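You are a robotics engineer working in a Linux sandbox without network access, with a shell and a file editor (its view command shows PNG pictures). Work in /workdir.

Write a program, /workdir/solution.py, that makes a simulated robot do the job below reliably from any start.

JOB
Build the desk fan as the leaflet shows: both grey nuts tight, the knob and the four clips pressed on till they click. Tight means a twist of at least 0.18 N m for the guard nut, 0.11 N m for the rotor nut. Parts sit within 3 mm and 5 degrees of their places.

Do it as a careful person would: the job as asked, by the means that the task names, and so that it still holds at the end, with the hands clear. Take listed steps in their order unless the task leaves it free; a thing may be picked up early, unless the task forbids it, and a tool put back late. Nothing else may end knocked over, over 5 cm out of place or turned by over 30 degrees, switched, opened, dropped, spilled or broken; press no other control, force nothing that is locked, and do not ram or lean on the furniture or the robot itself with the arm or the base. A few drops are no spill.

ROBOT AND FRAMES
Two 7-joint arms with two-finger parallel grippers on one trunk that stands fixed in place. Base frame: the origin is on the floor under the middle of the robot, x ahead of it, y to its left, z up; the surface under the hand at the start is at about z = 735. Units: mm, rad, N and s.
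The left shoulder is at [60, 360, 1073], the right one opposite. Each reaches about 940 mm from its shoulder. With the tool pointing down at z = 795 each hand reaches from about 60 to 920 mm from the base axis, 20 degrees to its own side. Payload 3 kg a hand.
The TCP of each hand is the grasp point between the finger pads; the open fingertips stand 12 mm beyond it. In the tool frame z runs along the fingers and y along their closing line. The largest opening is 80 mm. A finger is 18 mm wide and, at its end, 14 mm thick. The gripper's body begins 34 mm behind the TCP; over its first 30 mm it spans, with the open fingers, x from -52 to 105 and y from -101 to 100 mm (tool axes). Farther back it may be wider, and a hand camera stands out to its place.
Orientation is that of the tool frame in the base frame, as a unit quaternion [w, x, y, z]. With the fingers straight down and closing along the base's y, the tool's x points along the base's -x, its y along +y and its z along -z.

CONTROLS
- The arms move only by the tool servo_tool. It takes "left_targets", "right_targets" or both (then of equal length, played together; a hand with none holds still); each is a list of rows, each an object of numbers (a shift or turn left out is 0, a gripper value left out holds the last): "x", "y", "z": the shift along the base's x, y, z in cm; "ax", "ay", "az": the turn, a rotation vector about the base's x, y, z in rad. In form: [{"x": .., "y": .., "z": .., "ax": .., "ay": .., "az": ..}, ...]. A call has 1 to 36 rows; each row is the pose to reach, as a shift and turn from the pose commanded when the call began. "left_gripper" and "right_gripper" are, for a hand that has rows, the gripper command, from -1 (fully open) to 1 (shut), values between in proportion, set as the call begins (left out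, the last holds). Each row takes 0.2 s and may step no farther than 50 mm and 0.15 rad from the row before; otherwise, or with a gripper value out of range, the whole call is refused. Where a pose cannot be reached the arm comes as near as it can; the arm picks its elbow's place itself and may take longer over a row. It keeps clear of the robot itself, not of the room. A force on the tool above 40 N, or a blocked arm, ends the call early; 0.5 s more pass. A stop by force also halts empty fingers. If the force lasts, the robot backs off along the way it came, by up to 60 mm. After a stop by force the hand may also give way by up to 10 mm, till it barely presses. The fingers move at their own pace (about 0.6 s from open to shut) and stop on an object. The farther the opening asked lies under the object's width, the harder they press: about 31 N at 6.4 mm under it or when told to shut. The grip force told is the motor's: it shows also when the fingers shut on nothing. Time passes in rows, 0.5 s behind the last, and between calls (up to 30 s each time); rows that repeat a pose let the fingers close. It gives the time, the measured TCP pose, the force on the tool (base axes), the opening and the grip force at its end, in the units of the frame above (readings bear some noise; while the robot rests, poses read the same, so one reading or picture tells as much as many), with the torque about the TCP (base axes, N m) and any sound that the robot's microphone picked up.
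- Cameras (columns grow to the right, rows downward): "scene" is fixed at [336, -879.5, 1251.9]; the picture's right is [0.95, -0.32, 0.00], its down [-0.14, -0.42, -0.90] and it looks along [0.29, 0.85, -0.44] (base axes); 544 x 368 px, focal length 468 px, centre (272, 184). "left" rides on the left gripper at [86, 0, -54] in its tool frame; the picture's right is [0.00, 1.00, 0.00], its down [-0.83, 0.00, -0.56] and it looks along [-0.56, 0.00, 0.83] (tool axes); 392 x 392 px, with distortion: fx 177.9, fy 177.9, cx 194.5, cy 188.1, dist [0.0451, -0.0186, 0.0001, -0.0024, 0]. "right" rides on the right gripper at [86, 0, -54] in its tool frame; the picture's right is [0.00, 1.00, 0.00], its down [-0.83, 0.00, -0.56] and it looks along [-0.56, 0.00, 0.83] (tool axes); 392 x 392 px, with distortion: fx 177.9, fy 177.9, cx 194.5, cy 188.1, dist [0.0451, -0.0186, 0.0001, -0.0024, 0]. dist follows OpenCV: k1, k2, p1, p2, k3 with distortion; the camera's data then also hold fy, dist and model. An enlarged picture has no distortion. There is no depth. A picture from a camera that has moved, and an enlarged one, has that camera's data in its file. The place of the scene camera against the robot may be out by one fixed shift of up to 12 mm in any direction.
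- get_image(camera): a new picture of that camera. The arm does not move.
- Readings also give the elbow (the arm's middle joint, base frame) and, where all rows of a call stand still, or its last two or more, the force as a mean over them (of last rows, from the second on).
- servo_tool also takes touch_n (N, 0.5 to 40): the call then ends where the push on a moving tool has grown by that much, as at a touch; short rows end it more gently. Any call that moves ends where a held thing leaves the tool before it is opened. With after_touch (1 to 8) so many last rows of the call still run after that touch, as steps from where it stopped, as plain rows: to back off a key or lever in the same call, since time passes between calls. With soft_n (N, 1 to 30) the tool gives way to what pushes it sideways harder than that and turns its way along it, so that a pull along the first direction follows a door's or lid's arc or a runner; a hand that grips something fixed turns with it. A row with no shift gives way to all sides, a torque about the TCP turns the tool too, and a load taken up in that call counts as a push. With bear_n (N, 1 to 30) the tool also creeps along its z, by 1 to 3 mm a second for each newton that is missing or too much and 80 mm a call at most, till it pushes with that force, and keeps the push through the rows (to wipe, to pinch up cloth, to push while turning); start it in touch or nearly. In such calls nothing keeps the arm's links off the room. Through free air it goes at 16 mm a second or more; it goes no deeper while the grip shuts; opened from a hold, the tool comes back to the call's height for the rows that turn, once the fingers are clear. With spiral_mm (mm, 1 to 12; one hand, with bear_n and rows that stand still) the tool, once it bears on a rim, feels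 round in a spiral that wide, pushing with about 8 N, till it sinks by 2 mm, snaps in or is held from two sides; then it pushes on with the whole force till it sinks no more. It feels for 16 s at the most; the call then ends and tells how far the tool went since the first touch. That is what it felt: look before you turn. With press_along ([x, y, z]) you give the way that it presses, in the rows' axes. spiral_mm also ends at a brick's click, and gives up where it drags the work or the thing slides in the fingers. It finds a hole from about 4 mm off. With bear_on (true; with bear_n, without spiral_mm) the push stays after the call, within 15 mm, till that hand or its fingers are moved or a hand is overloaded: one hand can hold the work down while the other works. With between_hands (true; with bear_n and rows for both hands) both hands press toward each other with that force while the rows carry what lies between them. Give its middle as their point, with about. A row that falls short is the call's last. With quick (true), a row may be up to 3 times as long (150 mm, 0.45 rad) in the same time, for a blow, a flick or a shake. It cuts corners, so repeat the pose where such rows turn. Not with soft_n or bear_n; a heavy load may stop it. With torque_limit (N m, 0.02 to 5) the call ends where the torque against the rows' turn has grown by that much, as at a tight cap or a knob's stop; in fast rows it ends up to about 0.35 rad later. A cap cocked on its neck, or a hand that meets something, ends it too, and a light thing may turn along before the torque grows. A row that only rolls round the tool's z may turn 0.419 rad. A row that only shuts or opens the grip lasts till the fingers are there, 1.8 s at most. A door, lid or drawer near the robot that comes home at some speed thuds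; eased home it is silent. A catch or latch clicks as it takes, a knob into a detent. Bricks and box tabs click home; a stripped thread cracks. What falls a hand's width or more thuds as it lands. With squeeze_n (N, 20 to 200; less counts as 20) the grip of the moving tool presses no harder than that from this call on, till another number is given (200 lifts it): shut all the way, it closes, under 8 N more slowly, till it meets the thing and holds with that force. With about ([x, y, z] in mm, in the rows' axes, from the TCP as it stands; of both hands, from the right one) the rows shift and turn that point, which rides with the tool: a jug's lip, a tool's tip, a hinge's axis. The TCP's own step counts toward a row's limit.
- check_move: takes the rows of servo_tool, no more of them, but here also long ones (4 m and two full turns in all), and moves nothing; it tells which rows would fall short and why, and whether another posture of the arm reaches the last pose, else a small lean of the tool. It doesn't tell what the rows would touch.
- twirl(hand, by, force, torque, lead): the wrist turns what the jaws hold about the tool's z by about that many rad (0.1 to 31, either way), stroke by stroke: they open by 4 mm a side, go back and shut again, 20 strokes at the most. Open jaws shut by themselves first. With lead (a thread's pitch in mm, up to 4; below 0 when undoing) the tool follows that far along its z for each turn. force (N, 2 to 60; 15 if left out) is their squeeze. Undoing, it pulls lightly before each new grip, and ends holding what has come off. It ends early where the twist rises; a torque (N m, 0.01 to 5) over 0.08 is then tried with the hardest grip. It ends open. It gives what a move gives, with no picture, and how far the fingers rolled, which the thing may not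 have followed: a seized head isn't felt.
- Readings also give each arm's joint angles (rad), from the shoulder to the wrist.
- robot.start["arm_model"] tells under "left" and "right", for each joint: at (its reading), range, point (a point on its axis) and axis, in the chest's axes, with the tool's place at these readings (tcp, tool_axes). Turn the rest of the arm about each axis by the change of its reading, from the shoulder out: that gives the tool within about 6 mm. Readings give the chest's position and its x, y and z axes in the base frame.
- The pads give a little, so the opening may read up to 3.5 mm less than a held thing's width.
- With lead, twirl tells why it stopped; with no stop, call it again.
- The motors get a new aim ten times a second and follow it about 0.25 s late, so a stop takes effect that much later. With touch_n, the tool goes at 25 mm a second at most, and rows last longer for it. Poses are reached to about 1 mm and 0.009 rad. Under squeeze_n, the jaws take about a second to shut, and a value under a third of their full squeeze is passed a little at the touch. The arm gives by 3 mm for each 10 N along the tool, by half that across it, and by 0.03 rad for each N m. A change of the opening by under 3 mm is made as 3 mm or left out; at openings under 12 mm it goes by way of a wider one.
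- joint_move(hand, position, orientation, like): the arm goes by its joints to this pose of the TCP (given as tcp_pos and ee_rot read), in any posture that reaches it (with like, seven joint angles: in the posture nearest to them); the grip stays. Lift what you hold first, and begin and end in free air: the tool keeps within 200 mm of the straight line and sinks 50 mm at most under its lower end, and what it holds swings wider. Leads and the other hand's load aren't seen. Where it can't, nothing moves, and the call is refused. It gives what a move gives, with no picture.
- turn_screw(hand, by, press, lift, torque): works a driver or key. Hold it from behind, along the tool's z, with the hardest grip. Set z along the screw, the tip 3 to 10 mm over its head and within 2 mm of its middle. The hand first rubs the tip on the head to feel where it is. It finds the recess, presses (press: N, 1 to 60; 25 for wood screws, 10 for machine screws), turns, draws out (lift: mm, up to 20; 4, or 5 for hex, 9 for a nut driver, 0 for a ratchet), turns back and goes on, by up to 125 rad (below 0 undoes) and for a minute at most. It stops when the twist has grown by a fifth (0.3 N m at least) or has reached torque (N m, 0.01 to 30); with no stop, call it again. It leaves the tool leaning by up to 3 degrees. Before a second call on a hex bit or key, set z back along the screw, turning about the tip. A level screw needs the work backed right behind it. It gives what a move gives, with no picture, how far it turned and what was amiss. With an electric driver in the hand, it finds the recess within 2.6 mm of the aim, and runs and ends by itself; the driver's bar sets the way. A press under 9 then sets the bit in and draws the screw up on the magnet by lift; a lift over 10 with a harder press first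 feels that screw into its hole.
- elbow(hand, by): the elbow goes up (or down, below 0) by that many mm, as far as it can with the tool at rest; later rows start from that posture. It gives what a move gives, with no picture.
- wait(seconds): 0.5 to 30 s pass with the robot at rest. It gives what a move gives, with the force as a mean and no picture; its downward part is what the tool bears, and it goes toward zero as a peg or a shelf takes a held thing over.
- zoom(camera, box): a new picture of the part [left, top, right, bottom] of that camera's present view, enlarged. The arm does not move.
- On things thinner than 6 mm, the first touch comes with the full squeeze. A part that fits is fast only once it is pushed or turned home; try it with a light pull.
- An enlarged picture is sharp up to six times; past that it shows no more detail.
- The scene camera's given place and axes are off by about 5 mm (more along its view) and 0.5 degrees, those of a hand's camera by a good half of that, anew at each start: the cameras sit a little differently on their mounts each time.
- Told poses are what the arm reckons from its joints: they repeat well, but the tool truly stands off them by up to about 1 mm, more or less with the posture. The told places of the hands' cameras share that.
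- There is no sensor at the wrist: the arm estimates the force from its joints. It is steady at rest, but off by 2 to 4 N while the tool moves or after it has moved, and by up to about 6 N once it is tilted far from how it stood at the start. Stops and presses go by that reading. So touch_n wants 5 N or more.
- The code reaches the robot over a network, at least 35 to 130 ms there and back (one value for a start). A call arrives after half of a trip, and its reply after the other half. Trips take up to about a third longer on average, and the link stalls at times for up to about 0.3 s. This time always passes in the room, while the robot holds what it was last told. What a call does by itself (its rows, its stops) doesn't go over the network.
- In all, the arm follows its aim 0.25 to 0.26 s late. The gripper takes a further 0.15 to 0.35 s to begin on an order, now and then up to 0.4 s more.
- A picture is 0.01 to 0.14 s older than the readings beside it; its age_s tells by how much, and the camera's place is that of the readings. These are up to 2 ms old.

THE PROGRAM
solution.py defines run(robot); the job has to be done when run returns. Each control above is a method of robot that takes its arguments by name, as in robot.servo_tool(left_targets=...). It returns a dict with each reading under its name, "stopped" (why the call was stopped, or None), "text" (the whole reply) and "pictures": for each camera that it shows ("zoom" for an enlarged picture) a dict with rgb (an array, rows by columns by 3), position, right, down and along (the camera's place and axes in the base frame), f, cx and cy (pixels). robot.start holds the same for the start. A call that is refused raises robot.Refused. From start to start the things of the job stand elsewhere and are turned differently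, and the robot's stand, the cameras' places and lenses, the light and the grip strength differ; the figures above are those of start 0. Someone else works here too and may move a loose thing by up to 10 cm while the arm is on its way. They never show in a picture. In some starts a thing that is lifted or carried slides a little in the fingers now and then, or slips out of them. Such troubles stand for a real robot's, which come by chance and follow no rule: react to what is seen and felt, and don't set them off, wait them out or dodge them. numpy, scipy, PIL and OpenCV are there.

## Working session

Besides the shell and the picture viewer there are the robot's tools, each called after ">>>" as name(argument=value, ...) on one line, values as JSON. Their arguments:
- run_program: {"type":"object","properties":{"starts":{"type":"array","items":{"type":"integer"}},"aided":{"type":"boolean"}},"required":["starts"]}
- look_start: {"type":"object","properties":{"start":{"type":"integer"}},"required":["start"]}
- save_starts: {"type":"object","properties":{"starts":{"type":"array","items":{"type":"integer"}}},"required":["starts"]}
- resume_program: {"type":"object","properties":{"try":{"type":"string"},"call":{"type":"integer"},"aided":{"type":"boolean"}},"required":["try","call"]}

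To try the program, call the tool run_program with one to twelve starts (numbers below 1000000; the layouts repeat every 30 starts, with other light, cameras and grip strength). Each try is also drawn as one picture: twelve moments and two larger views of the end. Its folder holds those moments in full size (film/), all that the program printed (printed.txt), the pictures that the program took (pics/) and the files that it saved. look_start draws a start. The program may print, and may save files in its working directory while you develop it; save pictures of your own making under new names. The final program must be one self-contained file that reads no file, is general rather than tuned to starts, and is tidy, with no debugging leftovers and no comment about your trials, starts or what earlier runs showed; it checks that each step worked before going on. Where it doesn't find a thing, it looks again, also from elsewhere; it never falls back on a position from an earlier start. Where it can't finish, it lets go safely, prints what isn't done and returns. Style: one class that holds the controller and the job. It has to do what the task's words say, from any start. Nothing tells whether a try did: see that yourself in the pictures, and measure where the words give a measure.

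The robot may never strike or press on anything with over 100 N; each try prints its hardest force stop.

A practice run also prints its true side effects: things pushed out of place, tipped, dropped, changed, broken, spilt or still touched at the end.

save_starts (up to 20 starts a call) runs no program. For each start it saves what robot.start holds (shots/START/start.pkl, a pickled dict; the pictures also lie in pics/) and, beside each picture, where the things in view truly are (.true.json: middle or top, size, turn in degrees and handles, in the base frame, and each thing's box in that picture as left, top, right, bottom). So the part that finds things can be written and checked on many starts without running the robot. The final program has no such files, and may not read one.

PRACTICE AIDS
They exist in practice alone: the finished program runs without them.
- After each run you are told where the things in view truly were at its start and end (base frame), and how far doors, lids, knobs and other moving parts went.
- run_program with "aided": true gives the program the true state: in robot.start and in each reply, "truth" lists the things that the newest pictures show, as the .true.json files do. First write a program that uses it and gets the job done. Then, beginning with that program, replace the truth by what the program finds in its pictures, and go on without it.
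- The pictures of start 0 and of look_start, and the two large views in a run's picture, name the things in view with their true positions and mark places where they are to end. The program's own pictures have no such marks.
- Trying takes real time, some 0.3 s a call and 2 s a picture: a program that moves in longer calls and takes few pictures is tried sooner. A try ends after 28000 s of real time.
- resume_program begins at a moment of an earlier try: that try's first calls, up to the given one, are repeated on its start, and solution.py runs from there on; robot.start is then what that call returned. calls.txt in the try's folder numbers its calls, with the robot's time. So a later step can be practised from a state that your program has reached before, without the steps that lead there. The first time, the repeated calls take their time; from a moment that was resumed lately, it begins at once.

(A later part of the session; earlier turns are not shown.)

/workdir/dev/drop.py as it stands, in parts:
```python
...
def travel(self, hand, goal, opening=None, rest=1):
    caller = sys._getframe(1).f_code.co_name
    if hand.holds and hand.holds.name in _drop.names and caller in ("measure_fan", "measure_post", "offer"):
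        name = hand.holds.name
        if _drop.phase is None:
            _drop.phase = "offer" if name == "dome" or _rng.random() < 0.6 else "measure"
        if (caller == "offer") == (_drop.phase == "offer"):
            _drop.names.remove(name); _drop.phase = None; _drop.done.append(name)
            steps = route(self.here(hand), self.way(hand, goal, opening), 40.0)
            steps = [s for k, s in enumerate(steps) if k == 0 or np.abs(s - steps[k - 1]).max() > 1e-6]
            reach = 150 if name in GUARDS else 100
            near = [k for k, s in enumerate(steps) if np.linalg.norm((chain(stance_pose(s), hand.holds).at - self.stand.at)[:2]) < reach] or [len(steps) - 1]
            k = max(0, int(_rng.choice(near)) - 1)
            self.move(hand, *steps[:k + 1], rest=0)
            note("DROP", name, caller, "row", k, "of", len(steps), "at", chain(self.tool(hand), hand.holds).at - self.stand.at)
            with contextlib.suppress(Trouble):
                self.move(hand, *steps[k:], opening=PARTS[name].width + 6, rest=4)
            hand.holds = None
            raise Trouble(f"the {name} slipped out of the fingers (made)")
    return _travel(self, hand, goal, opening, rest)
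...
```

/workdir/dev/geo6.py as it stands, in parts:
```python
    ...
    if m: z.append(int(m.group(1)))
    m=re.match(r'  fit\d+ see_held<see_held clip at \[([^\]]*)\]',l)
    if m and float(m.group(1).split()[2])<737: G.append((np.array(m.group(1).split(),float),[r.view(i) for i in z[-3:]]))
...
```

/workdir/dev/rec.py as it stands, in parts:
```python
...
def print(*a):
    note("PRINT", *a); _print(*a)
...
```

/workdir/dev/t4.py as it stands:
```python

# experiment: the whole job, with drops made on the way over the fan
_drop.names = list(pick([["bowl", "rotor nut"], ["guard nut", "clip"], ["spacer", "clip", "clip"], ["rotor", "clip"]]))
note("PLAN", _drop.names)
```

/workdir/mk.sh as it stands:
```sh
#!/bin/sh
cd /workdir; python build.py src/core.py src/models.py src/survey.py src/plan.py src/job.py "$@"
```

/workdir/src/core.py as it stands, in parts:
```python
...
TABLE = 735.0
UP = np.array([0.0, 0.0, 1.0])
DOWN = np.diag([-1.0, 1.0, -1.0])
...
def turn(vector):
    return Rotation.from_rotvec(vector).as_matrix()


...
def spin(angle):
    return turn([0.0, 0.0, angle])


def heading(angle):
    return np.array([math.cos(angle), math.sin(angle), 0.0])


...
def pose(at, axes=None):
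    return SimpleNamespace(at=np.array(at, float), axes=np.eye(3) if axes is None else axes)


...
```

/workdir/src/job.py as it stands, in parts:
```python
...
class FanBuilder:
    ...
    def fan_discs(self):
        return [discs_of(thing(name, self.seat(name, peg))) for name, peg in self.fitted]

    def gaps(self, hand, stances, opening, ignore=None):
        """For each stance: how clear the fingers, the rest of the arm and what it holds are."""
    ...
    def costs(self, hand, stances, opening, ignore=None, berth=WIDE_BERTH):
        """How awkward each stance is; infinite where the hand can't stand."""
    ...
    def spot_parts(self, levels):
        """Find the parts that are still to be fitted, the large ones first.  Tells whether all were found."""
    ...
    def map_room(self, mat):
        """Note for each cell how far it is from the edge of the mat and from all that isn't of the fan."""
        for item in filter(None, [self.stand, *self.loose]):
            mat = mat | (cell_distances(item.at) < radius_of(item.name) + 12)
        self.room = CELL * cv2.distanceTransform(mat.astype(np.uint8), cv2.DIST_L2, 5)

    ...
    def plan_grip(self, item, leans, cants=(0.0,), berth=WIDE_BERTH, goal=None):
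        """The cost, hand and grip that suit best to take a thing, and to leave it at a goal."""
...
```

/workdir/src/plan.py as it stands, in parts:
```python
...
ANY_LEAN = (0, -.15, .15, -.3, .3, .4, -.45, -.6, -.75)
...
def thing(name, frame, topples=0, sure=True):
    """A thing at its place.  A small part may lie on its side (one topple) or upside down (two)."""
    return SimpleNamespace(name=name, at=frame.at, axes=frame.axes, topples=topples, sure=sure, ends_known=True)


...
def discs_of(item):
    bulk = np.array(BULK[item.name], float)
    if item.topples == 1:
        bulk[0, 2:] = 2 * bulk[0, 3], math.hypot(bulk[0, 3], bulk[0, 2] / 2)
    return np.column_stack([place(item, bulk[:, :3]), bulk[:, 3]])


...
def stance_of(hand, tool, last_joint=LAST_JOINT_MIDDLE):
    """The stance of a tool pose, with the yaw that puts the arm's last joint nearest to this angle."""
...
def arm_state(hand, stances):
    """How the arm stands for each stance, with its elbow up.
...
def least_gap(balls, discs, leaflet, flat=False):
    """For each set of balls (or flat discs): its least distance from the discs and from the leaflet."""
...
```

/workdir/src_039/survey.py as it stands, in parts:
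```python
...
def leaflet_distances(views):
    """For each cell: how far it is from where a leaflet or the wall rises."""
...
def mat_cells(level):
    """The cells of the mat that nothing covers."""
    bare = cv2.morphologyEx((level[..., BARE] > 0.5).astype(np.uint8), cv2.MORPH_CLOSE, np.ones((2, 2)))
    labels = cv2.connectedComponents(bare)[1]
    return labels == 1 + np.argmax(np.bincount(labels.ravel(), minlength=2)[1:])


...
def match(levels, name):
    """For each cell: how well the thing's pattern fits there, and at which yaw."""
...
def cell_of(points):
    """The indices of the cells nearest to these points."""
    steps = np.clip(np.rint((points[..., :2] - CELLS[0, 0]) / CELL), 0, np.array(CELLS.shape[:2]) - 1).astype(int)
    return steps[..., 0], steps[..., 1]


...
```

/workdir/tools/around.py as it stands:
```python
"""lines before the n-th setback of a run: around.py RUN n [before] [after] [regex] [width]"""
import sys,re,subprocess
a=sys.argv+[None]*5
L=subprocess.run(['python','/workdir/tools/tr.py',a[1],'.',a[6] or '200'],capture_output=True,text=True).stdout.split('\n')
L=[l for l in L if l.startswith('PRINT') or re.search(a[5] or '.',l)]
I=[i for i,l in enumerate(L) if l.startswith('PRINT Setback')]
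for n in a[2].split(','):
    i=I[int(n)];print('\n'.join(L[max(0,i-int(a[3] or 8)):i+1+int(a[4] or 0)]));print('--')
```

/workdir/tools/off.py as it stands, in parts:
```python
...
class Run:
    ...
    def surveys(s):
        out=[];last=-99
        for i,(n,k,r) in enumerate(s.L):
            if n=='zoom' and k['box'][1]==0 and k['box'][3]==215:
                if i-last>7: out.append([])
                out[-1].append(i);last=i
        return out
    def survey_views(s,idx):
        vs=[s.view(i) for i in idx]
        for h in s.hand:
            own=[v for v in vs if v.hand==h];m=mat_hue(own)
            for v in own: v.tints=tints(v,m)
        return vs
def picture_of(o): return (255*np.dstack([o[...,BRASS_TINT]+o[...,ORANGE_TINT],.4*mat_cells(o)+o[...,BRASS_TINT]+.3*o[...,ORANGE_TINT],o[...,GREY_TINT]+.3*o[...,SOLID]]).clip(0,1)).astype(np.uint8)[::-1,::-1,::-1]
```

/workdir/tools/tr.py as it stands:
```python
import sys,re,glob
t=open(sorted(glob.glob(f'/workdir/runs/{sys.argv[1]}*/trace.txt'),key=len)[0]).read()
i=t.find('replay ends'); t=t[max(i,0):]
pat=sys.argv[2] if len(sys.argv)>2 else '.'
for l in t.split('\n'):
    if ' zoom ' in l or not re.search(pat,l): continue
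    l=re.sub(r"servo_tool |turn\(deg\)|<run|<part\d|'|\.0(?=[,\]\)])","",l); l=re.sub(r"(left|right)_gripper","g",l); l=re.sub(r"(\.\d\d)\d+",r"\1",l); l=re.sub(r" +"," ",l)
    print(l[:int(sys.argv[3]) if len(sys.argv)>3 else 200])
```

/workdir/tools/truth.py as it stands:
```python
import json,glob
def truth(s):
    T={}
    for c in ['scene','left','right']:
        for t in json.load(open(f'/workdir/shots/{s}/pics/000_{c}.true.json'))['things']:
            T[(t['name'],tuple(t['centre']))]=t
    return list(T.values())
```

```bash
cd /workdir && sed -i 's/reach = 150 if name in GUARDS else 100/reach = {"bowl": 45, "dome": 45, "clip": 160}.get(name, 60)/; s/PARTS\[name\].width + 6/PARTS[name].width + 14/; s/_rng.random() < 0.6/name != "clip" or _rng.random() < 0.6/' dev/drop.py && sed -n 9,24p dev/drop.py && ./mk.sh dev/rec.py dev/drop.py dev/t4.py
```

```text
    if hand.holds and hand.holds.name in _drop.names and caller in ("measure_fan", "measure_post", "offer"):
        name = hand.holds.name
        if _drop.phase is None:
            _drop.phase = "offer" if name == "dome" or name != "clip" or _rng.random() < 0.6 else "measure"
        if (caller == "offer") == (_drop.phase == "offer"):
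            _drop.names.remove(name); _drop.phase = None; _drop.done.append(name)
            steps = route(self.here(hand), self.way(hand, goal, opening), 40.0)
            steps = [s for k, s in enumerate(steps) if k == 0 or np.abs(s - steps[k - 1]).max() > 1e-6]
            reach = {"bowl": 45, "dome": 45, "clip": 160}.get(name, 60)
            near = [k for k, s in enumerate(steps) if np.linalg.norm((chain(stance_pose(s), hand.holds).at - self.stand.at)[:2]) < reach] or [len(steps) - 1]
            k = max(0, int(_rng.choice(near)) - 1)
            self.move(hand, *steps[:k + 1], rest=0)
            note("DROP", name, caller, "row", k, "of", len(steps), "at", chain(self.tool(hand), hand.holds).at - self.stand.at)
            with contextlib.suppress(Trouble):
                self.move(hand, *steps[k:], opening=PARTS[name].width + 14, rest=4)
            hand.holds = None
built
```

>>> run_program(starts=[123,124,125,126,127,128,129,130], aided=true)

```text
start 123: the program ran to its end; ended at 1059 s after 637 calls; force stops 0; side effects: none; picture: runs/041_start123/film.png
truly, at the start (base frame, mm): fan stand middle [575.0, 24.0, 826.0], turned 2.0 degrees; bowl guard middle [590.0, 310.0, 760.0], turned 120.0 degrees; shaft spacer middle [724.0, 136.0, 739.0], turned 78.0 degrees; fan rotor middle [846.0, 310.0, 746.0], turned 144.0 degrees; domed guard middle [487.0, -186.0, 758.0], turned 159.0 degrees; speed knob middle [608.0, 151.0, 743.0], turned -159.0 degrees; guard nut middle [756.0, -61.0, 741.0], turned 97.0 degrees; rotor nut middle [849.0, -280.0, 743.0], turned 38.0 degrees; guard clip middle [676.0, -41.0, 744.0], turned 114.0 degrees; guard clip middle [652.0, -262.0, 744.0], turned 16.0 degrees; guard clip middle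 [698.0, -148.0, 744.0], turned 146.0 degrees; guard clip middle [746.0, -194.0, 744.0], turned 30.0 degrees; suitcase wheel middle [550.0, -349.0, 741.0], turned -90.0 degrees; suitcase wheel middle [636.0, -349.0, 741.0], turned -90.0 degrees; suitcase wheel middle [550.0, -435.0, 741.0], turned -90.0 degrees; suitcase wheel middle [636.0, -435.0, 741.0], turned -90.0 degrees
truly, at the end (base frame, mm): fan stand middle [439.0, 12.0, 826.0], turned 121.0 degrees; bowl guard middle [417.0, -1.0, 885.0], turned 121.0 degrees; shaft spacer middle [418.0, -1.0, 880.0], turned 80.0 degrees; fan rotor middle [418.0, 4.0, 896.0], turned 128.0 degrees; domed guard middle [417.0, -1.0, 917.0], turned 122.0 degrees; speed knob middle [484.0, 40.0, 763.0], turned -105.0 degrees; guard nut middle [418.0, -1.0, 870.0], turned 71.0 degrees; rotor nut middle [418.0, -1.0, 916.0], turned 7.0 degrees; guard clip middle [393.0, -97.0, 908.0], turned 50.0 degrees; guard clip middle [513.0, -25.0, 908.0], turned 17.0 degrees; guard clip middle [441.0, 95.0, 908.0], turned 98.0 degrees; guard clip middle [321.0, 23.0, 908.0], turned -108.0 degrees; folded teal t-shirt middle [508.0, 620.0, 766.0], turned -89.0 degrees; castor rail middle [508.0, -625.0, 756.0], turned -90.0 degrees; folded grey t-shirt middle [500.0, 612.0, 745.0], turned -91.0 degrees; suitcase wheel middle [550.0, -435.0, 741.0], turned -90.0 degrees
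Setback at 407 s: the rotor slipped out of the fingers (made).
Setback at 518 s: the rotor lay amiss on the fan.
Setback at 815 s: the clip slipped out of the fingers (made).
The fan is built.

start 124: the program ran to its end; ended at 696 s after 463 calls; force stops 0; side effects: none; picture: runs/041_start124/film.png
truly, at the start (base frame, mm): fan stand middle [590.0, -73.0, 826.0], turned -98.0 degrees; bowl guard middle [618.0, 162.0, 760.0], turned -76.0 degrees; shaft spacer middle [785.0, 36.0, 739.0], turned 110.0 degrees; fan rotor middle [874.0, 219.0, 746.0], turned 45.0 degrees; domed guard middle [507.0, -276.0, 758.0], turned 152.0 degrees; speed knob middle [720.0, -5.0, 743.0], turned -129.0 degrees; guard nut middle [673.0, -287.0, 741.0], turned -68.0 degrees; rotor nut middle [735.0, -140.0, 743.0], turned -139.0 degrees; guard clip middle [807.0, -297.0, 744.0], turned -23.0 degrees; guard clip middle [745.0, -261.0, 744.0], turned 94.0 degrees; guard clip middle [659.0, -208.0, 744.0], turned -152.0 degrees; guard clip middle [783.0, -72.0, 744.0], turned -129.0 degrees; suitcase wheel middle [550.0, -449.0, 741.0], turned -90.0 degrees; suitcase wheel middle [636.0, -449.0, 741.0], turned -90.0 degrees; suitcase wheel middle [550.0, -535.0, 741.0], turned -90.0 degrees; suitcase wheel middle [636.0, -535.0, 741.0], turned -90.0 degrees
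truly, at the end (base frame, mm): fan stand middle [437.0, -17.0, 826.0], turned 38.0 degrees; bowl guard middle [422.0, 2.0, 885.0], turned -52.0 degrees; shaft spacer middle [422.0, 2.0, 880.0], turned 114.0 degrees; fan rotor middle [874.0, 219.0, 746.0], turned 45.0 degrees; domed guard middle [507.0, -276.0, 758.0], turned 152.0 degrees; speed knob middle [470.0, -59.0, 763.0], turned -46.0 degrees; guard nut middle [421.0, 3.0, 870.0], turned -88.0 degrees; rotor nut middle [735.0, -140.0, 743.0], turned -139.0 degrees; guard clip middle [807.0, -297.0, 744.0], turned -23.0 degrees; guard clip middle [745.0, -261.0, 744.0], turned 94.0 degrees; guard clip middle [659.0, -208.0, 744.0], turned -152.0 degrees; guard clip middle [783.0, -72.0, 744.0], turned -129.0 degrees; folded teal t-shirt middle [508.0, 520.0, 766.0], turned -89.0 degrees; brush tray middle [307.0, 515.0, 744.0], turned -90.0 degrees; folded grey t-shirt middle [500.0, 512.0, 745.0], turned -91.0 degrees; castor rail middle [508.0, -725.0, 756.0], turned -90.0 degrees
Setback at 132 s: the bowl sits badly in the fingers.
Setback at 246 s: the bowl slipped out of the fingers (made).
Setback at 538 s: the rotor is out of reach.
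Setback at 563 s: the rotor is out of reach.
Setback at 594 s: the rotor is out of reach.
Setback at 626 s: the rotor is out of reach.
Setback at 655 s: the rotor is out of reach.
Setback at 685 s: the rotor is out of reach.
Not done: rotor, rotor nut, dome, clip 1, clip 2, clip 3, clip 4.

start 125: the program ran to its end; ended at 910 s after 645 calls; force stops 0; side effects: none; picture: runs/041_start125/film.png
truly, at the start (base frame, mm): fan stand middle [607.0, -37.0, 826.0], turned -92.0 degrees; bowl guard middle [499.0, 173.0, 760.0], turned 40.0 degrees; shaft spacer middle [734.0, 39.0, 739.0], turned 40.0 degrees; fan rotor middle [792.0, 310.0, 746.0], turned -26.0 degrees; domed guard middle [568.0, -236.0, 758.0], turned -176.0 degrees; speed knob middle [772.0, -112.0, 743.0], turned -147.0 degrees; guard nut middle [740.0, 138.0, 741.0], turned 62.0 degrees; rotor nut middle [795.0, -350.0, 743.0], turned 40.0 degrees; guard clip middle [795.0, -222.0, 744.0], turned -166.0 degrees; guard clip middle [731.0, -204.0, 744.0], turned 27.0 degrees; guard clip middle [653.0, 62.0, 744.0], turned 11.0 degrees; guard clip middle [706.0, -305.0, 744.0], turned -119.0 degrees; suitcase wheel middle [550.0, -399.0, 741.0], turned -90.0 degrees; suitcase wheel middle [636.0, -399.0, 741.0], turned -90.0 degrees; folded teal t-shirt middle [508.0, 570.0, 766.0], turned -89.0 degrees; suitcase wheel middle [550.0, -485.0, 741.0], turned -90.0 degrees
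truly, at the end (base frame, mm): fan stand middle [438.0, -19.0, 826.0], turned 45.0 degrees; bowl guard middle [420.0, -2.0, 885.0], turned 45.0 degrees; shaft spacer middle [734.0, 39.0, 739.0], turned 40.0 degrees; fan rotor middle [792.0, 310.0, 746.0], turned -26.0 degrees; domed guard middle [568.0, -236.0, 758.0], turned -176.0 degrees; speed knob middle [476.0, -56.0, 763.0], turned -24.0 degrees; guard nut middle [393.0, -85.0, 751.0], turned -5.0 degrees; rotor nut middle [795.0, -350.0, 743.0], turned 40.0 degrees; guard clip middle [795.0, -222.0, 744.0], turned -166.0 degrees; guard clip middle [731.0, -204.0, 744.0], turned 27.0 degrees; guard clip middle [653.0, 62.0, 744.0], turned 11.0 degrees; guard clip middle [706.0, -305.0, 744.0], turned -119.0 degrees; folded teal t-shirt middle [508.0, 570.0, 766.0], turned -89.0 degrees; brush tray middle [307.0, 565.0, 744.0], turned -90.0 degrees; folded grey t-shirt middle [500.0, 562.0, 745.0], turned -91.0 degrees; castor rail middle [508.0, -675.0, 756.0], turned -90.0 degrees
Setback at 86 s: the knob has slid in the fingers.
Setback at 188 s: the bowl sits badly in the fingers.
Setback at 189 s: the bowl slipped out of the fingers.
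Setback at 231 s: the bowl isn't where it was.
Setback at 366 s: the bowl sits badly in the fingers.
Setback at 371 s: the bowl slipped out of the fingers.
Setback at 476 s: the guard nut slipped out of the fingers (made).
Setback at 557 s: the guard nut isn't to be seen.
Setback at 640 s: the guard nut isn't to be seen.
Setback at 730 s: the guard nut isn't where it was.
Setback at 814 s: the guard nut isn't to be seen.
Setback at 901 s: the guard nut isn't to be seen.
Not done: guard nut, spacer, rotor, rotor nut, dome, clip 1, clip 2, clip 3, clip 4.

start 126: the program ran to its end; ended at 768 s after 487 calls; force stops 0; side effects: none; picture: runs/041_start126/film.png
truly, at the start (base frame, mm): fan stand middle [576.0, 37.0, 826.0], turned 36.0 degrees; bowl guard middle [482.0, 280.0, 760.0], turned 22.0 degrees; shaft spacer middle [747.0, -102.0, 739.0], turned -23.0 degrees; fan rotor middle [822.0, 291.0, 746.0], turned 82.0 degrees; domed guard middle [469.0, -186.0, 758.0], turned 86.0 degrees; speed knob middle [793.0, 112.0, 743.0], turned 150.0 degrees; guard nut middle [745.0, -183.0, 741.0], turned -88.0 degrees; rotor nut middle [736.0, -39.0, 743.0], turned 97.0 degrees; guard clip middle [786.0, -4.0, 744.0], turned -1.0 degrees; guard clip middle [653.0, -233.0, 744.0], turned 138.0 degrees; guard clip middle [689.0, -108.0, 744.0], turned -92.0 degrees; guard clip middle [600.0, -240.0, 744.0], turned 121.0 degrees; suitcase wheel middle [550.0, -399.0, 741.0], turned -90.0 degrees; suitcase wheel middle [636.0, -399.0, 741.0], turned -90.0 degrees; suitcase wheel middle [550.0, -485.0, 741.0], turned -90.0 degrees; suitcase wheel middle [636.0, -485.0, 741.0], turned -90.0 degrees
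truly, at the end (base frame, mm): fan stand middle [437.0, -18.0, 826.0], turned 43.0 degrees; bowl guard middle [420.0, 0.0, 885.0], turned -48.0 degrees; shaft spacer middle [381.0, 38.0, 870.0], turned 127.0 degrees; fan rotor middle [822.0, 291.0, 746.0], turned 82.0 degrees; domed guard middle [469.0, -186.0, 758.0], turned 86.0 degrees; speed knob middle [473.0, -57.0, 763.0], turned -54.0 degrees; guard nut middle [420.0, 0.0, 870.0], turned -145.0 degrees; rotor nut middle [736.0, -39.0, 743.0], turned 97.0 degrees; guard clip middle [786.0, -4.0, 744.0], turned -1.0 degrees; guard clip middle [653.0, -233.0, 744.0], turned 138.0 degrees; guard clip middle [689.0, -108.0, 744.0], turned -92.0 degrees; guard clip middle [600.0, -240.0, 744.0], turned 121.0 degrees; folded teal t-shirt middle [508.0, 570.0, 766.0], turned -89.0 degrees; brush tray middle [307.0, 565.0, 744.0], turned -90.0 degrees; folded grey t-shirt middle [500.0, 562.0, 745.0], turned -91.0 degrees; castor rail middle [508.0, -675.0, 756.0], turned -90.0 degrees
Setback at 346 s: the spacer slipped out of the fingers (made).
Setback at 429 s: no way to grip the spacer.
Setback at 514 s: no way to grip the spacer.
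Setback at 596 s: no way to grip the spacer.
Setback at 679 s: no way to grip the spacer.
Setback at 759 s: no way to grip the spacer.
Not done: spacer, rotor, rotor nut, dome, clip 1, clip 2, clip 3, clip 4.

start 127: the program ran to its end; ended at 965 s after 588 calls; force stops 0; side effects: none; picture: runs/041_start127/film.png
truly, at the start (base frame, mm): fan stand middle [630.0, -4.0, 826.0], turned -96.0 degrees; bowl guard middle [542.0, 200.0, 760.0], turned 33.0 degrees; shaft spacer middle [713.0, 147.0, 739.0], turned -123.0 degrees; fan rotor middle [773.0, 312.0, 746.0], turned 81.0 degrees; domed guard middle [520.0, -262.0, 758.0], turned 0.0 degrees; speed knob middle [566.0, -115.0, 743.0], turned 54.0 degrees; guard nut middle [715.0, -185.0, 741.0], turned -104.0 degrees; rotor nut middle [673.0, -305.0, 743.0], turned 52.0 degrees; guard clip middle [703.0, -360.0, 744.0], turned -21.0 degrees; guard clip middle [895.0, -259.0, 744.0], turned 89.0 degrees; guard clip middle [682.0, -114.0, 744.0], turned 139.0 degrees; guard clip middle [696.0, -255.0, 744.0], turned -123.0 degrees; suitcase wheel middle [636.0, -399.0, 741.0], turned -90.0 degrees; suitcase wheel middle [550.0, -399.0, 741.0], turned -90.0 degrees; castor leg middle [744.0, -409.0, 741.0], turned -94.0 degrees; suitcase wheel middle [636.0, -485.0, 741.0], turned -90.0 degrees
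truly, at the end (base frame, mm): fan stand middle [428.0, -12.0, 826.0], turned 38.0 degrees; bowl guard middle [413.0, 7.0, 885.0], turned 128.0 degrees; shaft spacer middle [413.0, 8.0, 880.0], turned -120.0 degrees; fan rotor middle [404.0, -63.0, 903.0], turned 81.0 degrees; domed guard middle [520.0, -262.0, 758.0], turned 0.0 degrees; speed knob middle [461.0, -54.0, 763.0], turned -20.0 degrees; guard nut middle [413.0, 7.0, 870.0], turned -119.0 degrees; rotor nut middle [673.0, -305.0, 743.0], turned 52.0 degrees; guard clip middle [703.0, -360.0, 744.0], turned -21.0 degrees; guard clip middle [895.0, -259.0, 744.0], turned 89.0 degrees; guard clip middle [682.0, -114.0, 744.0], turned 139.0 degrees; guard clip middle [696.0, -255.0, 744.0], turned -123.0 degrees; folded teal t-shirt middle [508.0, 570.0, 766.0], turned -89.0 degrees; brush tray middle [307.0, 565.0, 744.0], turned -90.0 degrees; folded grey t-shirt middle [500.0, 562.0, 745.0], turned -91.0 degrees; castor rail middle [508.0, -675.0, 756.0], turned -90.0 degrees
Setback at 136 s: the bowl slipped out of the fingers.
Setback at 512 s: the rotor slipped out of the fingers (made).
Setback at 592 s: the rotor is out of reach.
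Setback at 682 s: the rotor is out of reach.
Setback at 771 s: the rotor is out of reach.
Setback at 862 s: the rotor is out of reach.
Setback at 951 s: the rotor is out of reach.
Not done: rotor, rotor nut, dome, clip 1, clip 2, clip 3, clip 4.

start 128: the program ran to its end; ended at 1384 s after 822 calls; force stops 0; side effects: none; picture: runs/041_start128/film.png
truly, at the start (base frame, mm): fan stand middle [571.0, 3.0, 826.0], turned -6.0 degrees; bowl guard middle [454.0, 211.0, 760.0], turned -107.0 degrees; shaft spacer middle [675.0, 106.0, 739.0], turned 10.0 degrees; fan rotor middle [789.0, 227.0, 746.0], turned -73.0 degrees; domed guard middle [492.0, -208.0, 758.0], turned -107.0 degrees; speed knob middle [784.0, 81.0, 743.0], turned -169.0 degrees; guard nut middle [749.0, -24.0, 741.0], turned -162.0 degrees; rotor nut middle [677.0, -60.0, 743.0], turned -167.0 degrees; guard clip middle [805.0, -130.0, 744.0], turned 130.0 degrees; guard clip middle [658.0, -192.0, 744.0], turned -51.0 degrees; guard clip middle [726.0, 67.0, 744.0], turned 40.0 degrees; guard clip middle [710.0, -116.0, 744.0], turned 50.0 degrees; folded teal t-shirt middle [508.0, 570.0, 766.0], turned -89.0 degrees; suitcase wheel middle [550.0, -399.0, 741.0], turned -90.0 degrees; folded grey t-shirt middle [500.0, 562.0, 745.0], turned -91.0 degrees; suitcase wheel middle [636.0, -399.0, 741.0], turned -90.0 degrees
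truly, at the end (base frame, mm): fan stand middle [437.0, -22.0, 826.0], turned 30.0 degrees; bowl guard middle [424.0, -1.0, 885.0], turned -61.0 degrees; shaft spacer middle [425.0, 0.0, 880.0], turned 6.0 degrees; fan rotor middle [616.0, 202.0, 746.0], turned -154.0 degrees; domed guard middle [492.0, -208.0, 758.0], turned -107.0 degrees; speed knob middle [463.0, -68.0, 763.0], turned -16.0 degrees; guard nut middle [424.0, 0.0, 870.0], turned 125.0 degrees; rotor nut middle [396.0, 38.0, 873.0], turned 38.0 degrees; guard clip middle [805.0, -130.0, 744.0], turned 130.0 degrees; guard clip middle [658.0, -192.0, 744.0], turned -51.0 degrees; guard clip middle [726.0, 67.0, 744.0], turned 40.0 degrees; guard clip middle [710.0, -116.0, 744.0], turned 50.0 degrees; folded teal t-shirt middle [508.0, 570.0, 766.0], turned -89.0 degrees; brush tray middle [307.0, 565.0, 744.0], turned -90.0 degrees; folded grey t-shirt middle [500.0, 562.0, 745.0], turned -91.0 degrees; castor rail middle [508.0, -675.0, 756.0], turned -90.0 degrees
Setback at 138 s: the bowl slipped out of the fingers (made).
Setback at 260 s: the bowl isn't where it was.
Setback at 718 s: the rotor nut slipped out of the fingers (made).
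Setback at 864 s: the rotor nut isn't where it was.
Setback at 1016 s: the rotor nut isn't where it was.
Setback at 1160 s: the rotor nut isn't where it was.
Setback at 1292 s: the rotor slipped out of the fingers.
Setback at 1374 s: no way to grip the rotor nut.
Not done: rotor nut, dome, clip 1, clip 2, clip 3, clip 4.

start 129: the program ran to its end; ended at 595 s after 426 calls; force stops 0; side effects: none; picture: runs/041_start129/film.png
truly, at the start (base frame, mm): fan stand middle [630.0, 95.0, 826.0], turned -90.0 degrees; bowl guard middle [439.0, 238.0, 760.0], turned -7.0 degrees; shaft spacer middle [714.0, 184.0, 739.0], turned 5.0 degrees; fan rotor middle [656.0, 402.0, 746.0], turned -147.0 degrees; domed guard middle [586.0, -118.0, 758.0], turned 93.0 degrees; speed knob middle [754.0, 92.0, 743.0], turned -154.0 degrees; guard nut middle [738.0, -18.0, 741.0], turned 83.0 degrees; rotor nut middle [746.0, -183.0, 743.0], turned 29.0 degrees; guard clip middle [521.0, 48.0, 744.0], turned 112.0 degrees; guard clip middle [660.0, 206.0, 744.0], turned 146.0 degrees; guard clip middle [706.0, -258.0, 744.0], turned 57.0 degrees; guard clip middle [776.0, 146.0, 744.0], turned 24.0 degrees; folded teal t-shirt middle [508.0, 670.0, 766.0], turned -89.0 degrees; folded grey t-shirt middle [500.0, 662.0, 745.0], turned -91.0 degrees
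truly, at the end (base frame, mm): fan stand middle [369.0, -21.0, 826.0], turned 124.0 degrees; bowl guard middle [348.0, -36.0, 885.0], turned 34.0 degrees; shaft spacer middle [714.0, 184.0, 739.0], turned 5.0 degrees; fan rotor middle [656.0, 402.0, 746.0], turned -147.0 degrees; domed guard middle [586.0, -118.0, 758.0], turned 93.0 degrees; speed knob middle [413.0, 9.0, 763.0], turned 26.0 degrees; guard nut middle [311.0, -23.0, 871.0], turned 54.0 degrees; rotor nut middle [746.0, -183.0, 743.0], turned 29.0 degrees; guard clip middle [521.0, 48.0, 744.0], turned 112.0 degrees; guard clip middle [660.0, 206.0, 744.0], turned 146.0 degrees; guard clip middle [706.0, -258.0, 744.0], turned 57.0 degrees; guard clip middle [776.0, 146.0, 744.0], turned 24.0 degrees; folded teal t-shirt middle [508.0, 670.0, 766.0], turned -89.0 degrees; castor rail middle [508.0, -575.0, 756.0], turned -90.0 degrees; brush tray middle [307.0, 665.0, 744.0], turned -90.0 degrees; folded grey t-shirt middle [500.0, 662.0, 745.0], turned -91.0 degrees
Setback at 174 s: the guard nut slipped out of the fingers (made).
Setback at 256 s: no way to grip the guard nut.
Setback at 339 s: no way to grip the guard nut.
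Setback at 421 s: no way to grip the guard nut.
Setback at 504 s: no way to grip the guard nut.
Setback at 585 s: no way to grip the guard nut.
Not done: guard nut, spacer, rotor, rotor nut, dome, clip 1, clip 2, clip 3, clip 4.

start 130: the program ran to its end; ended at 794 s after 520 calls; force stops 0; side effects: none; picture: runs/041_start130/film.png
truly, at the start (base frame, mm): fan stand middle [638.0, -86.0, 826.0], turned -87.0 degrees; bowl guard middle [374.0, -23.0, 760.0], turned -178.0 degrees; shaft spacer middle [622.0, 133.0, 739.0], turned 119.0 degrees; fan rotor middle [822.0, 148.0, 746.0], turned 1.0 degrees; domed guard middle [564.0, -305.0, 758.0], turned -90.0 degrees; speed knob middle [797.0, -117.0, 743.0], turned 109.0 degrees; guard nut middle [698.0, 31.0, 741.0], turned -56.0 degrees; rotor nut middle [588.0, -186.0, 743.0], turned 110.0 degrees; guard clip middle [696.0, -284.0, 744.0], turned -178.0 degrees; guard clip middle [704.0, -177.0, 744.0], turned -18.0 degrees; guard clip middle [689.0, -394.0, 744.0], turned -131.0 degrees; guard clip middle [656.0, -178.0, 744.0], turned 106.0 degrees; folded teal t-shirt middle [508.0, 470.0, 766.0], turned -89.0 degrees; folded grey t-shirt middle [500.0, 462.0, 745.0], turned -91.0 degrees
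truly, at the end (base frame, mm): fan stand middle [376.0, -200.0, 826.0], turned 120.0 degrees; bowl guard middle [354.0, -212.0, 885.0], turned -150.0 degrees; shaft spacer middle [327.0, -246.0, 869.0], turned 116.0 degrees; fan rotor middle [822.0, 148.0, 746.0], turned 1.0 degrees; domed guard middle [564.0, -305.0, 758.0], turned -90.0 degrees; speed knob middle [422.0, -173.0, 763.0], turned -30.0 degrees; guard nut middle [355.0, -212.0, 870.0], turned -71.0 degrees; rotor nut middle [588.0, -186.0, 743.0], turned 110.0 degrees; guard clip middle [696.0, -284.0, 744.0], turned -178.0 degrees; guard clip middle [704.0, -177.0, 744.0], turned -18.0 degrees; guard clip middle [689.0, -394.0, 744.0], turned -131.0 degrees; guard clip middle [656.0, -178.0, 744.0], turned 106.0 degrees; folded teal t-shirt middle [508.0, 470.0, 766.0], turned -89.0 degrees; brush tray middle [307.0, 465.0, 744.0], turned -90.0 degrees; folded grey t-shirt middle [500.0, 462.0, 745.0], turned -91.0 degrees; suitcase wheel middle [550.0, -585.0, 741.0], turned -90.0 degrees
Setback at 76 s: the knob isn't where it was.
Setback at 381 s: the spacer slipped out of the fingers (made).
Setback at 459 s: no way to grip the spacer.
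Setback at 542 s: no way to grip the spacer.
Setback at 621 s: no way to grip the spacer.
Setback at 703 s: no way to grip the spacer.
Setback at 786 s: no way to grip the spacer.
Not done: spacer, rotor, rotor nut, dome, clip 1, clip 2, clip 3, clip 4.
```

```bash
cd /workdir && R='TRUE bowl|HELD bowl|^c[0-9]+ t=|see_held'; (python tools/around.py 041_start124 0 7 0 "$R" 175; python tools/around.py 041_start125 1,4 7 2 "$R" 175; python tools/around.py 041_start127 0 4 0 "$R" 175) | sed -E 's/ F \[[^]]*\] M \[[^]]*\]//; s/see_held<see_held//'
```

```text
 TRUE bowl guard [617 162 919] yaw -76 tilt 1 rel [ 0.19 -82.85 15.45]
 fit021  bowl at [617.95 161.78 893.98] moved [ 0.14 -0.19 -0.34] [ 0.09 -0.24 0.09] support 0.87
 HELD bowl [ 0.02 -82.28 40.4 ] model [ 0.22 -82.41 40.06] tilt 0.3
c95 t=132.4 l n=13 travel<travel<measure_fan | [468.4, -71.2, 981.7] w 1.4 33.3 | 
 TRUE bowl guard [ 400 -117 956] yaw -45 tilt 5 rel [ -0.34 -82.34 25.62]
 fit024  bowl at [ 400.29 -116.5 941.26] moved [ 0.24 -0.29 -0.01] [ 0.05 -0.08 0.16] support 0.20
 HELD bowl [ -0.35 -82.24 40.41] model [ 0.02 -82.28 40.4 ] tilt 0.1
PRINT Setback at 132 s: the bowl sits badly in the fingers.
--
 TRUE bowl guard [499 173 919] yaw 40 tilt 1 rel [ -0.05 -82.63 15.6 ]
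 fit029  bowl at [498.67 173.85 894.73] moved [ 0.25 0.06 -0.01] [ 0.25 -0.09 -0.07] support 0.83
 HELD bowl [ 0.57 -82.21 40.14] model [ 0.64 -82.46 40.13] tilt 0.3
c135 t=187.6 l n=13 travel<travel<measure_fan | [468.9, -72.5, 981.4] w 1.4 32.0 | 
 TRUE bowl guard [ 401 -119 956] yaw 46 tilt 5 rel [ 0.08 -82.18 25.77]
 fit032  bowl at [ 401.54 -118.75 942.11] moved [ 0.82 -0.08 0.43] [-0.16 0.27 0.79] support 0.24
 HELD bowl [ 0.05 -81.59 39.71] model [ 0.57 -82.21 40.14] tilt 0.3
PRINT Setback at 188 s: the bowl sits badly in the fingers.
c140 t=188.9 l n=4 lift<let_go<<module> | [468.7, -72.6, 1010.7] w 0.0 23.6 | STOP stopped in row 4 (left hand): the held thing left 
PRINT Setback at 189 s: the bowl slipped out of the fingers.
--
 TRUE bowl guard [ 359 -178 915] yaw 51 tilt 11 rel [ 1.16 82.54 14.9 ]
 fit052  bowl at [ 362.04 -175.24 889.77] moved [ 0.12 0. -0.74] [-0.11 -0.48 -0.02] support 0.76
 HELD bowl [ 1.41 82.65 39.95] model [ 1.35 82.71 39.21] tilt 0.5
c255 t=365.7 r n=13 travel<travel<measure_fan | [467.9, 70.8, 980.5] w 1.4 32.1 | 
 TRUE bowl guard [399 115 958] yaw 45 tilt 4 rel [ 1.49 81.87 22.42]
 fit055  bowl at [399.4 115.06 939.02] moved [ 1.07 -0.5 -0.92] [ 0.22 -0.63 -0.1 ] support 0.24
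 HELD bowl [ 1.23 81.48 40.87] model [ 1.41 82.65 39.95] tilt 0.7
PRINT Setback at 366 s: the bowl sits badly in the fingers.
c260 t=367.4 r n=4 lift<let_go<<module> | [468.4, 70.7, 1010.6] w 1.4 32.2 | 
c261 t=369.4 elbow r n=0 {by: 200} raise_elbow<travel<travel | [468.6, 71.1, 1010.8] w 1.4 32.5 | right hand out of reach, approached
--
 TRUE bowl guard [542 198 783] yaw 34 tilt 1 rel [ -0.56 -82.74 13.6 ]
 fit020  bowl at [542. 198.29 757.52] moved [ 0.3 -0.83 -1.97] [ 0.32 -1.02 0.32] support 0.84
 HELD bowl [ -0.67 -82.49 39.61] model [ 0.21 -82.45 37.64] tilt 1.1
c93 t=136.5 l n=7 bring_near<put_on<fit | [618.5, 230.2, 868.8] w 0.0 24.6 | STOP stopped in row 5 (left hand): the held thing left the t
PRINT Setback at 136 s: the bowl slipped out of the fingers.
--
```

```bash
cd /workdir && for d in runs/03[89]_* runs/04[01]_*; do python - $d <<'E'
import sys,re
L=open(sys.argv[1]+'/trace.txt').read().split('\n');out=[];last='';g=''
for l in L:
    m=re.match(r'c\d+ t=\S+ \w+ .*? (\S+<\S+) \|.* w (\S+) (\S+)',l)
    if m: last=m.group(1).replace('travel<','').split('<')[0][:5];g=m.group(3)
    m=re.match(r'  HELD bowl \[\s*(\S+)\s+(\S+)\s+([\d.]+)',l)
    if m: out.append(f'{last[0]}{float(m.group(3)):.1f}');G=g
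    if l.startswith('PRINT Setback') and re.search('slip|slid|badly',l) and 'made' not in l: out.append('!'+re.search(r'the (\w+)',l).group(1))
print(sys.argv[1][5:].replace('start',''),G,' '.join(out[:9]))
E
done | awk '{printf "%s | ", $0; if (NR%2==0) print ""}'
```

```text
038_14 34.9 l38.9 o39.6 o39.6 l39.4 | 038_16 22.9 l39.0 o39.9 !bowl l39.5 o40.3 o40.3 l39.2 !rotor | 
038_20 45.2 l38.4 o39.0 o39.1 l39.2 | 038_22 34.6 l38.7 o39.3 o39.3 l38.7 | 
038_25 34.8 l38.6 o39.5 o39.6 l38.7 | 038_26 36.4 l39.6 o40.3 o40.4 l36.6 l39.6 l39.1 !dome | 
038_28 38.1 l39.4 o40.0 o40.0 l39.2 | 038_29 32.5 l40.0 o40.9 o41.0 l40.6 | 
038_7 39.1 !knob l38.9 o39.3 !bowl !bowl l38.4 o38.9 o39.1 l35.8 | 039_100 38.9 l38.1 !bowl l39.2 !bowl l38.5 o39.1 o39.1 l38.6 | 
039_101 38.5 l39.2 o40.1 o40.3 l39.1 | 039_102 34.1 l39.5 o40.5 o40.7 l39.6 | 
039_103 28.1 l40.1 o41.0 o41.0 l40.2 | 039_104 31.6 l39.1 o39.8 o39.9 l39.1 | 
039_105 41.1 l39.3 o39.9 o39.9 l38.3 l39.4 l38.7 | 039_106 33.9 l39.7 o40.6 o40.8 l39.7 !dome | 
039_107 36.1 l39.1 o39.8 o40.0 l39.2 | 039_108 30.5 l38.3 !bowl | 
039_109 29.2 l39.5 o40.0 o40.3 l39.8 l39.8 l39.1 | 039_110 29.0 l39.0 o39.8 o39.8 l38.1 | 
039_27 36.2 l38.7 o39.4 o39.6 l39.0 | 040_111 29.1 l39.9 b40.4 | 
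040_112 37.0 l38.6 b39.1 m39.5 o39.5 o39.6 l38.6 | 040_113 31.1 l38.9 b39.2 m39.4 o39.4 o39.5 l38.5 | 
040_114 24.1 l40.2 b40.6 m40.9 | 040_115 41.0 l39.3 b39.6 m40.1 o40.1 o40.1 l39.7 | 
040_116 28.1 l39.5 b39.9 m39.9 o40.0 o40.0 l39.9 | 040_117 35.2 l38.8 b39.1 | 
040_118 29.9 l39.9 b40.3 m40.7 o40.7 o40.7 l40.8 l40.1 l36.7 l40.0 | 040_119 38.9 l38.7 b38.9 m39.0 o39.0 o39.2 l37.7 !rotor | 
040_120 32.7 l38.7 b39.2 m39.2 | 040_121 34.1 l39.6 b39.9 m40.1 o40.1 o40.3 l40.7 l39.6 l39.2 | 
040_122 43.9 l38.5 b38.5 m39.0 o39.0 o39.0 l38.2 | 041_123 38.9 l39.9 b40.6 m40.7 o40.8 o40.9 l40.5 | 
041_124 33.2 l40.1 b40.4 m40.4 !bowl l38.6 b39.1 m39.7 l39.6 b40.1 | 041_125 31.6 !knob l40.1 b40.1 m39.7 !bowl !bowl l39.2 b40.0 m40.9 | 
041_126 25.0 l39.4 b39.9 m40.1 o40.3 o40.3 l39.5 | 041_127 31.8 l39.6 !bowl l39.5 b39.7 m40.3 o40.5 o40.5 l40.1 | 
041_128 37.3 l39.7 b40.2 m40.0 l40.2 b40.8 m41.2 o41.1 o41.2 l41.0 | 041_129 35.5 l38.4 b38.6 m39.1 o39.0 o38.9 l38.0 | 
041_130 22.9 l40.1 b40.7 m40.9 o41.0 o41.0 l39.7 | Traceback (most recent call last):
  File "<stdin>", line 9, in <module>
NameError: name 'G' is not defined. Did you mean: 'g'?
```

```bash
cd /workdir && python tools/tr.py 041_start124 "SURVEY" 200 | cut -c1-170 | sed -n '1p;3,5p'; python tools/tr.py 041_start127 "SURVEY" 200 | cut -c1-120 | tail -1; python tools/tr.py 041_start128 "SURVEY|PRINT|fit_askew|measure<find rotor" 150 | sed -n '5,22p' | cut -c1-150; cat dev/pl0.py | head -30
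```

```text
SURVEY [(stand, 615, -75), (bowl, 617, 162), (dome, 510, -275), (rotor, 870, 220), (guard nut, 675, -287), (knob, 720, -2), (spacer, 785, 37), (rotor nut, 735, -137), (cl
SURVEY [(stand, 422, 5), (bowl, 585, 47), (dome, 510, -275), (rotor, 870, 220), (guard nut, 675, -287), (spacer, 785, 37), (rotor nut, 735, -137), (clip, 745, -260), (cli
SURVEY [(stand, 421, 2), (dome, 510, -275), (rotor, 870, 220), (rotor nut, 735, -137), (clip, 660, -207), (clip, 745, -260), (clip, 782, -72), (clip, 807, -295)]
SURVEY [(stand, 421, 2), (dome, 510, -275), (rotor, 870, 220), (rotor nut, 735, -137), (clip, 660, -207), (clip, 745, -260), (clip, 782, -72), (clip, 807, -295)]
SURVEY [(stand, 412, 7), (dome, 520, -262), (rotor, 487, -20), (rotor nut, 672, -305), (clip, 682, -115), (clip, 695, -2
 fit027 fit_askew<retrieve bowl at [421.2 -0.18 862.19] moved [-0.31 -0.26 -0.37] [-0.55 -0.21 -0.23] support 0.30
 fit032 fit_askew<measure_guard bowl at [319.92 -66.64 741.9 ] moved [-1.58 0.86 -1.1 ] [-3.49 0.18 0. ] support 0.95
 fit033 fit_askew<measure_guard bowl at [319.88 -66.7 741.71] moved [-0.04 -0.06 -0.19] [ 0.19 -0.78 -2.3 ] support 0.76
PRINT Setback at 260 s: the bowl isnt where it was.
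SURVEY [(stand, 420, 0), (bowl, 317, -67), (dome, 490, -207), (rotor, 790, 230), (guard nut, 745, -25), (spacer, 672, 107), (rotor nut, 675, -60), (cl
 fit036 fit_askew<retrieve bowl at [421.16 -0.32 861.96] moved [ 0.88 -1.06 -0.04] [-1.91 -5.71 0. ] support 0.25
 fit037 fit_askew<retrieve bowl at [421.06 -0.59 861.75] moved [-0.1 -0.27 -0.2 ] [-0.44 -0.98 0.17] support 0.29
 fit042 fit_askew<measure_guard bowl at [319.81 -67.33 742.09] moved [-1.69 0.17 -0.91] [-1.97 5.64 0. ] support 0.98
 fit043 fit_askew<measure_guard bowl at [319.78 -67.33 741.89] moved [-0.03 -0.01 -0.2 ] [0.02 0.26 0.08] support 0.97
PRINT Setback at 718 s: the rotor nut slipped out of the fingers (made).
SURVEY [(stand, 424, -1), (dome, 490, -207), (rotor nut, 625, -465), (clip, 655, -192), (clip, 707, -115), (clip, 722, 67), (clip, 802, -130)]
 fit118 fit_askew<retrieve rotor nut at [430.64 -7.1 864.58] moved [-0.87 -0.72 -0.42] [ 0.03 -0.05 0. ] support 0.39
 fit119 fit_askew<retrieve rotor nut at [430.63 -7.25 863.98] moved [-0.01 -0.14 -0.6 ] [ 0.06 -0.06 0. ] support 0.40
PRINT Setback at 864 s: the rotor nut isnt where it was.
SURVEY [(stand, 423, -1), (dome, 490, -207), (rotor nut, 510, -605), (clip, 707, -115), (clip, 655, -192), (clip, 802, -130), (clip, 722, 67)]
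 fit143 fit_askew<retrieve rotor nut at [429.94 -7.31 864.67] moved [ 0.2 0.18 -0.33] [-0.07 0.04 -0. ] support 0.39
 fit144 fit_askew<retrieve rotor nut at [430.01 -7.66 863.79] moved [ 0.07 -0.35 -0.88] [-0.12 0.28 0. ] support 0.41
PRINT Setback at 1016 s: the rotor nut isnt where it was.
import sys,pickle,time
sys.path.insert(0,'/workdir/tools')
exec(''.join(open('/workdir/src/'+f+'.py').read() for f in('core','models','survey','plan','job')))
from truth import truth
N={'fan stand':'stand','bowl guard':'bowl','domed guard':'dome','fan rotor':'rotor','speed knob':'knob','guard nut':'guard nut','shaft spacer':'spacer','rotor nut':'rotor nut','guard clip':'clip'}
for s in map(int,sys.argv[1:]) if sys.argv[1:] else range(30):
    t0=time.time()
    b=FanBuilder(SimpleNamespace(start=pickle.load(open(f'/workdir/shots/{s}/start.pkl','rb'))))
    for t in truth(s):
        if t['name'] not in N: continue
        n=N[t['name']];at=np.array([*t['centre'][:2],TABLE]);a=math.radians(t['yaw'])
        if n=='stand': b.stand=thing(n,pose(at-25*heading(a-math.pi/2),spin(a-math.pi/2)))
        else: b.loose.append(thing(n,pose(at,spin(a*(n in GUARDS)))))
    b.map_room((CELLS[...,0]>230)&(CELLS[...,1]<330)&(CELLS[...,1]>-380))
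    spot=b.work_spot();pre=''
    for it in list(b.loose):
        if np.linalg.norm(it.at-spot)<elbow_room(it.name)-CELL:
            c,h,g=b.plan_grip(it,ANY_LEAN);b.loose=[i for i in b.loose if i is not it];h.holds=thing(it.name,inverse(g));it.at=b.plan_release(h,b.free_spots(h,[thing('stand',pose(spot))])).at;h.holds=None;b.loose.append(it);pre+=f'ASIDE {it.name} {c:.0f} {it.at[:2]}'
    c,h,g=b.plan_grip(b.stand,(0,));yaws=b.stand_choices(spot)
    h.holds=thing('stand',inverse(g));b.now[h.name+'_tcp_pos']=chain(b.stand,g).at;b.stand=None
    f=b.plan_release(h,yaws);b.stand=thing('stand',f);h.holds=None
    out=f"{s}: {pre} {spot[:2].astype(int)} {yaw_of(f):.1f} c{c:.0f}{h.name[0]}"
    for n,peg in [(n,0) for n in("knob","bowl","guard nut","spacer","rotor","rotor nut","dome")]+[('clip',k) for k in range(4)]:
        c,h,g,it=min([(*b.plan_grip(i,PARTS[n].leans,goal=chain(b.seat(n,peg),pose((PARTS[n].rest-PARTS[n].seat)*UP))),i) for i in b.loose if i.name==n],key=lambda p:p[0])
        tag=''
        if not np.isfinite(c):
            c,h,g=b.plan_grip(it,ANY_LEAN);tag='F'
        lean=math.acos(min(1,-g.axes[2,2]))
        out+=f" | {n[0]+n[-1]} {tag}{h.name[0]}{c:.0f}"+(f"/{lean:.2f}" if lean>.01 and n!='knob' else '')
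        if tag: g=grips_of(n,PARTS[n].leans)[0]
```

```bash
cd /workdir && cat > dev/dr0.py <<'E'
exec(open('/workdir/tools/off.py').read())
r=Run('041_start124');b=r.b;ims=[]
for k in (0,-1):
    idx=r.surveys()[k];vs=r.survey_views(idx[:12]);lv=functools.lru_cache(None)(functools.partial(overhead,vs))
    b.leaflet=leaflet_distances(vs);b.stand=thing('stand',pose([421,2,TABLE],spin(-.9)));b.fitted=[(n,0) for n in('knob','bowl','guard nut','spacer')]
    b.spot_parts(lv);b.map_room(mat_cells(lv(6)));item=[i for i in b.loose if i.name=='rotor'][0]
    im=picture_of(lv(6)).copy();im[b.leaflet[::-1,::-1]<1]//=2;im[...,0][b.leaflet[::-1,::-1]<1]=160;ims.append(im[:330,80:420])
    print(k,item.at,'leaflet',b.leaflet[cell_of(item.at)])
    hand=b.hands[0]
    for lean in (.8,.6,.45,.3):
        out=math.atan2(*(item.at-hand.shoulder)[1::-1]);axes=spin(out+math.pi)@turn([0,lean,0])@DOWN
        st=stance_of(hand,pose(item.at+37*UP-11*heading(out),axes))[None];a=arm_state(hand,st)
        print(lean,a.stretch,a.pitch,a.roll,b.gaps(hand,st,0,item)[:2],least_gap(a.balls,np.vstack([discs_of(b.stand),*b.fan_discs()]),b.leaflet),b.costs(hand,st,0,item))
    print([round(float(b.plan_grip(item,(l,))[0]),1) for l in ANY_LEAN])
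cv2.imwrite('v/a.png',cv2.resize(np.hstack(ims),None,fx=1.5,fy=1.5))
E
python dev/dr0.py
```

```text
0 [870. 220. 735.] leaflet 122.5
0.8 [729.86] [-0.43] [-5.5] (array([97.29]), array([46.58])) [100.26] [inf]
0.6 [647.] [0.07] [-2.36] (array([96.85]), array([44.86])) [141.38] [44.67]
0.45 [659.69] [0.3] [-2.36] (array([94.16]), array([39.48])) [157.42] [26.13]
0.3 [678.2] [0.56] [-2.36] (array([93.72]), array([32.74])) [174.12] [22.91]
[inf, inf, inf, 30.6, 38.8, 40.7, 32.7, 40.4, 45.7]
-1 [870. 220. 735.] leaflet 122.5
0.8 [729.86] [-0.43] [-5.5] (array([97.29]), array([46.58])) [100.26] [inf]
0.6 [647.] [0.07] [-2.36] (array([96.85]), array([44.86])) [141.38] [44.67]
0.45 [659.69] [0.3] [-2.36] (array([94.16]), array([39.48])) [157.42] [26.13]
0.3 [678.2] [0.56] [-2.36] (array([93.72]), array([32.74])) [174.12] [22.91]
[inf, inf, inf, 30.6, 38.8, 40.7, 32.7, 40.4, 45.7]
```

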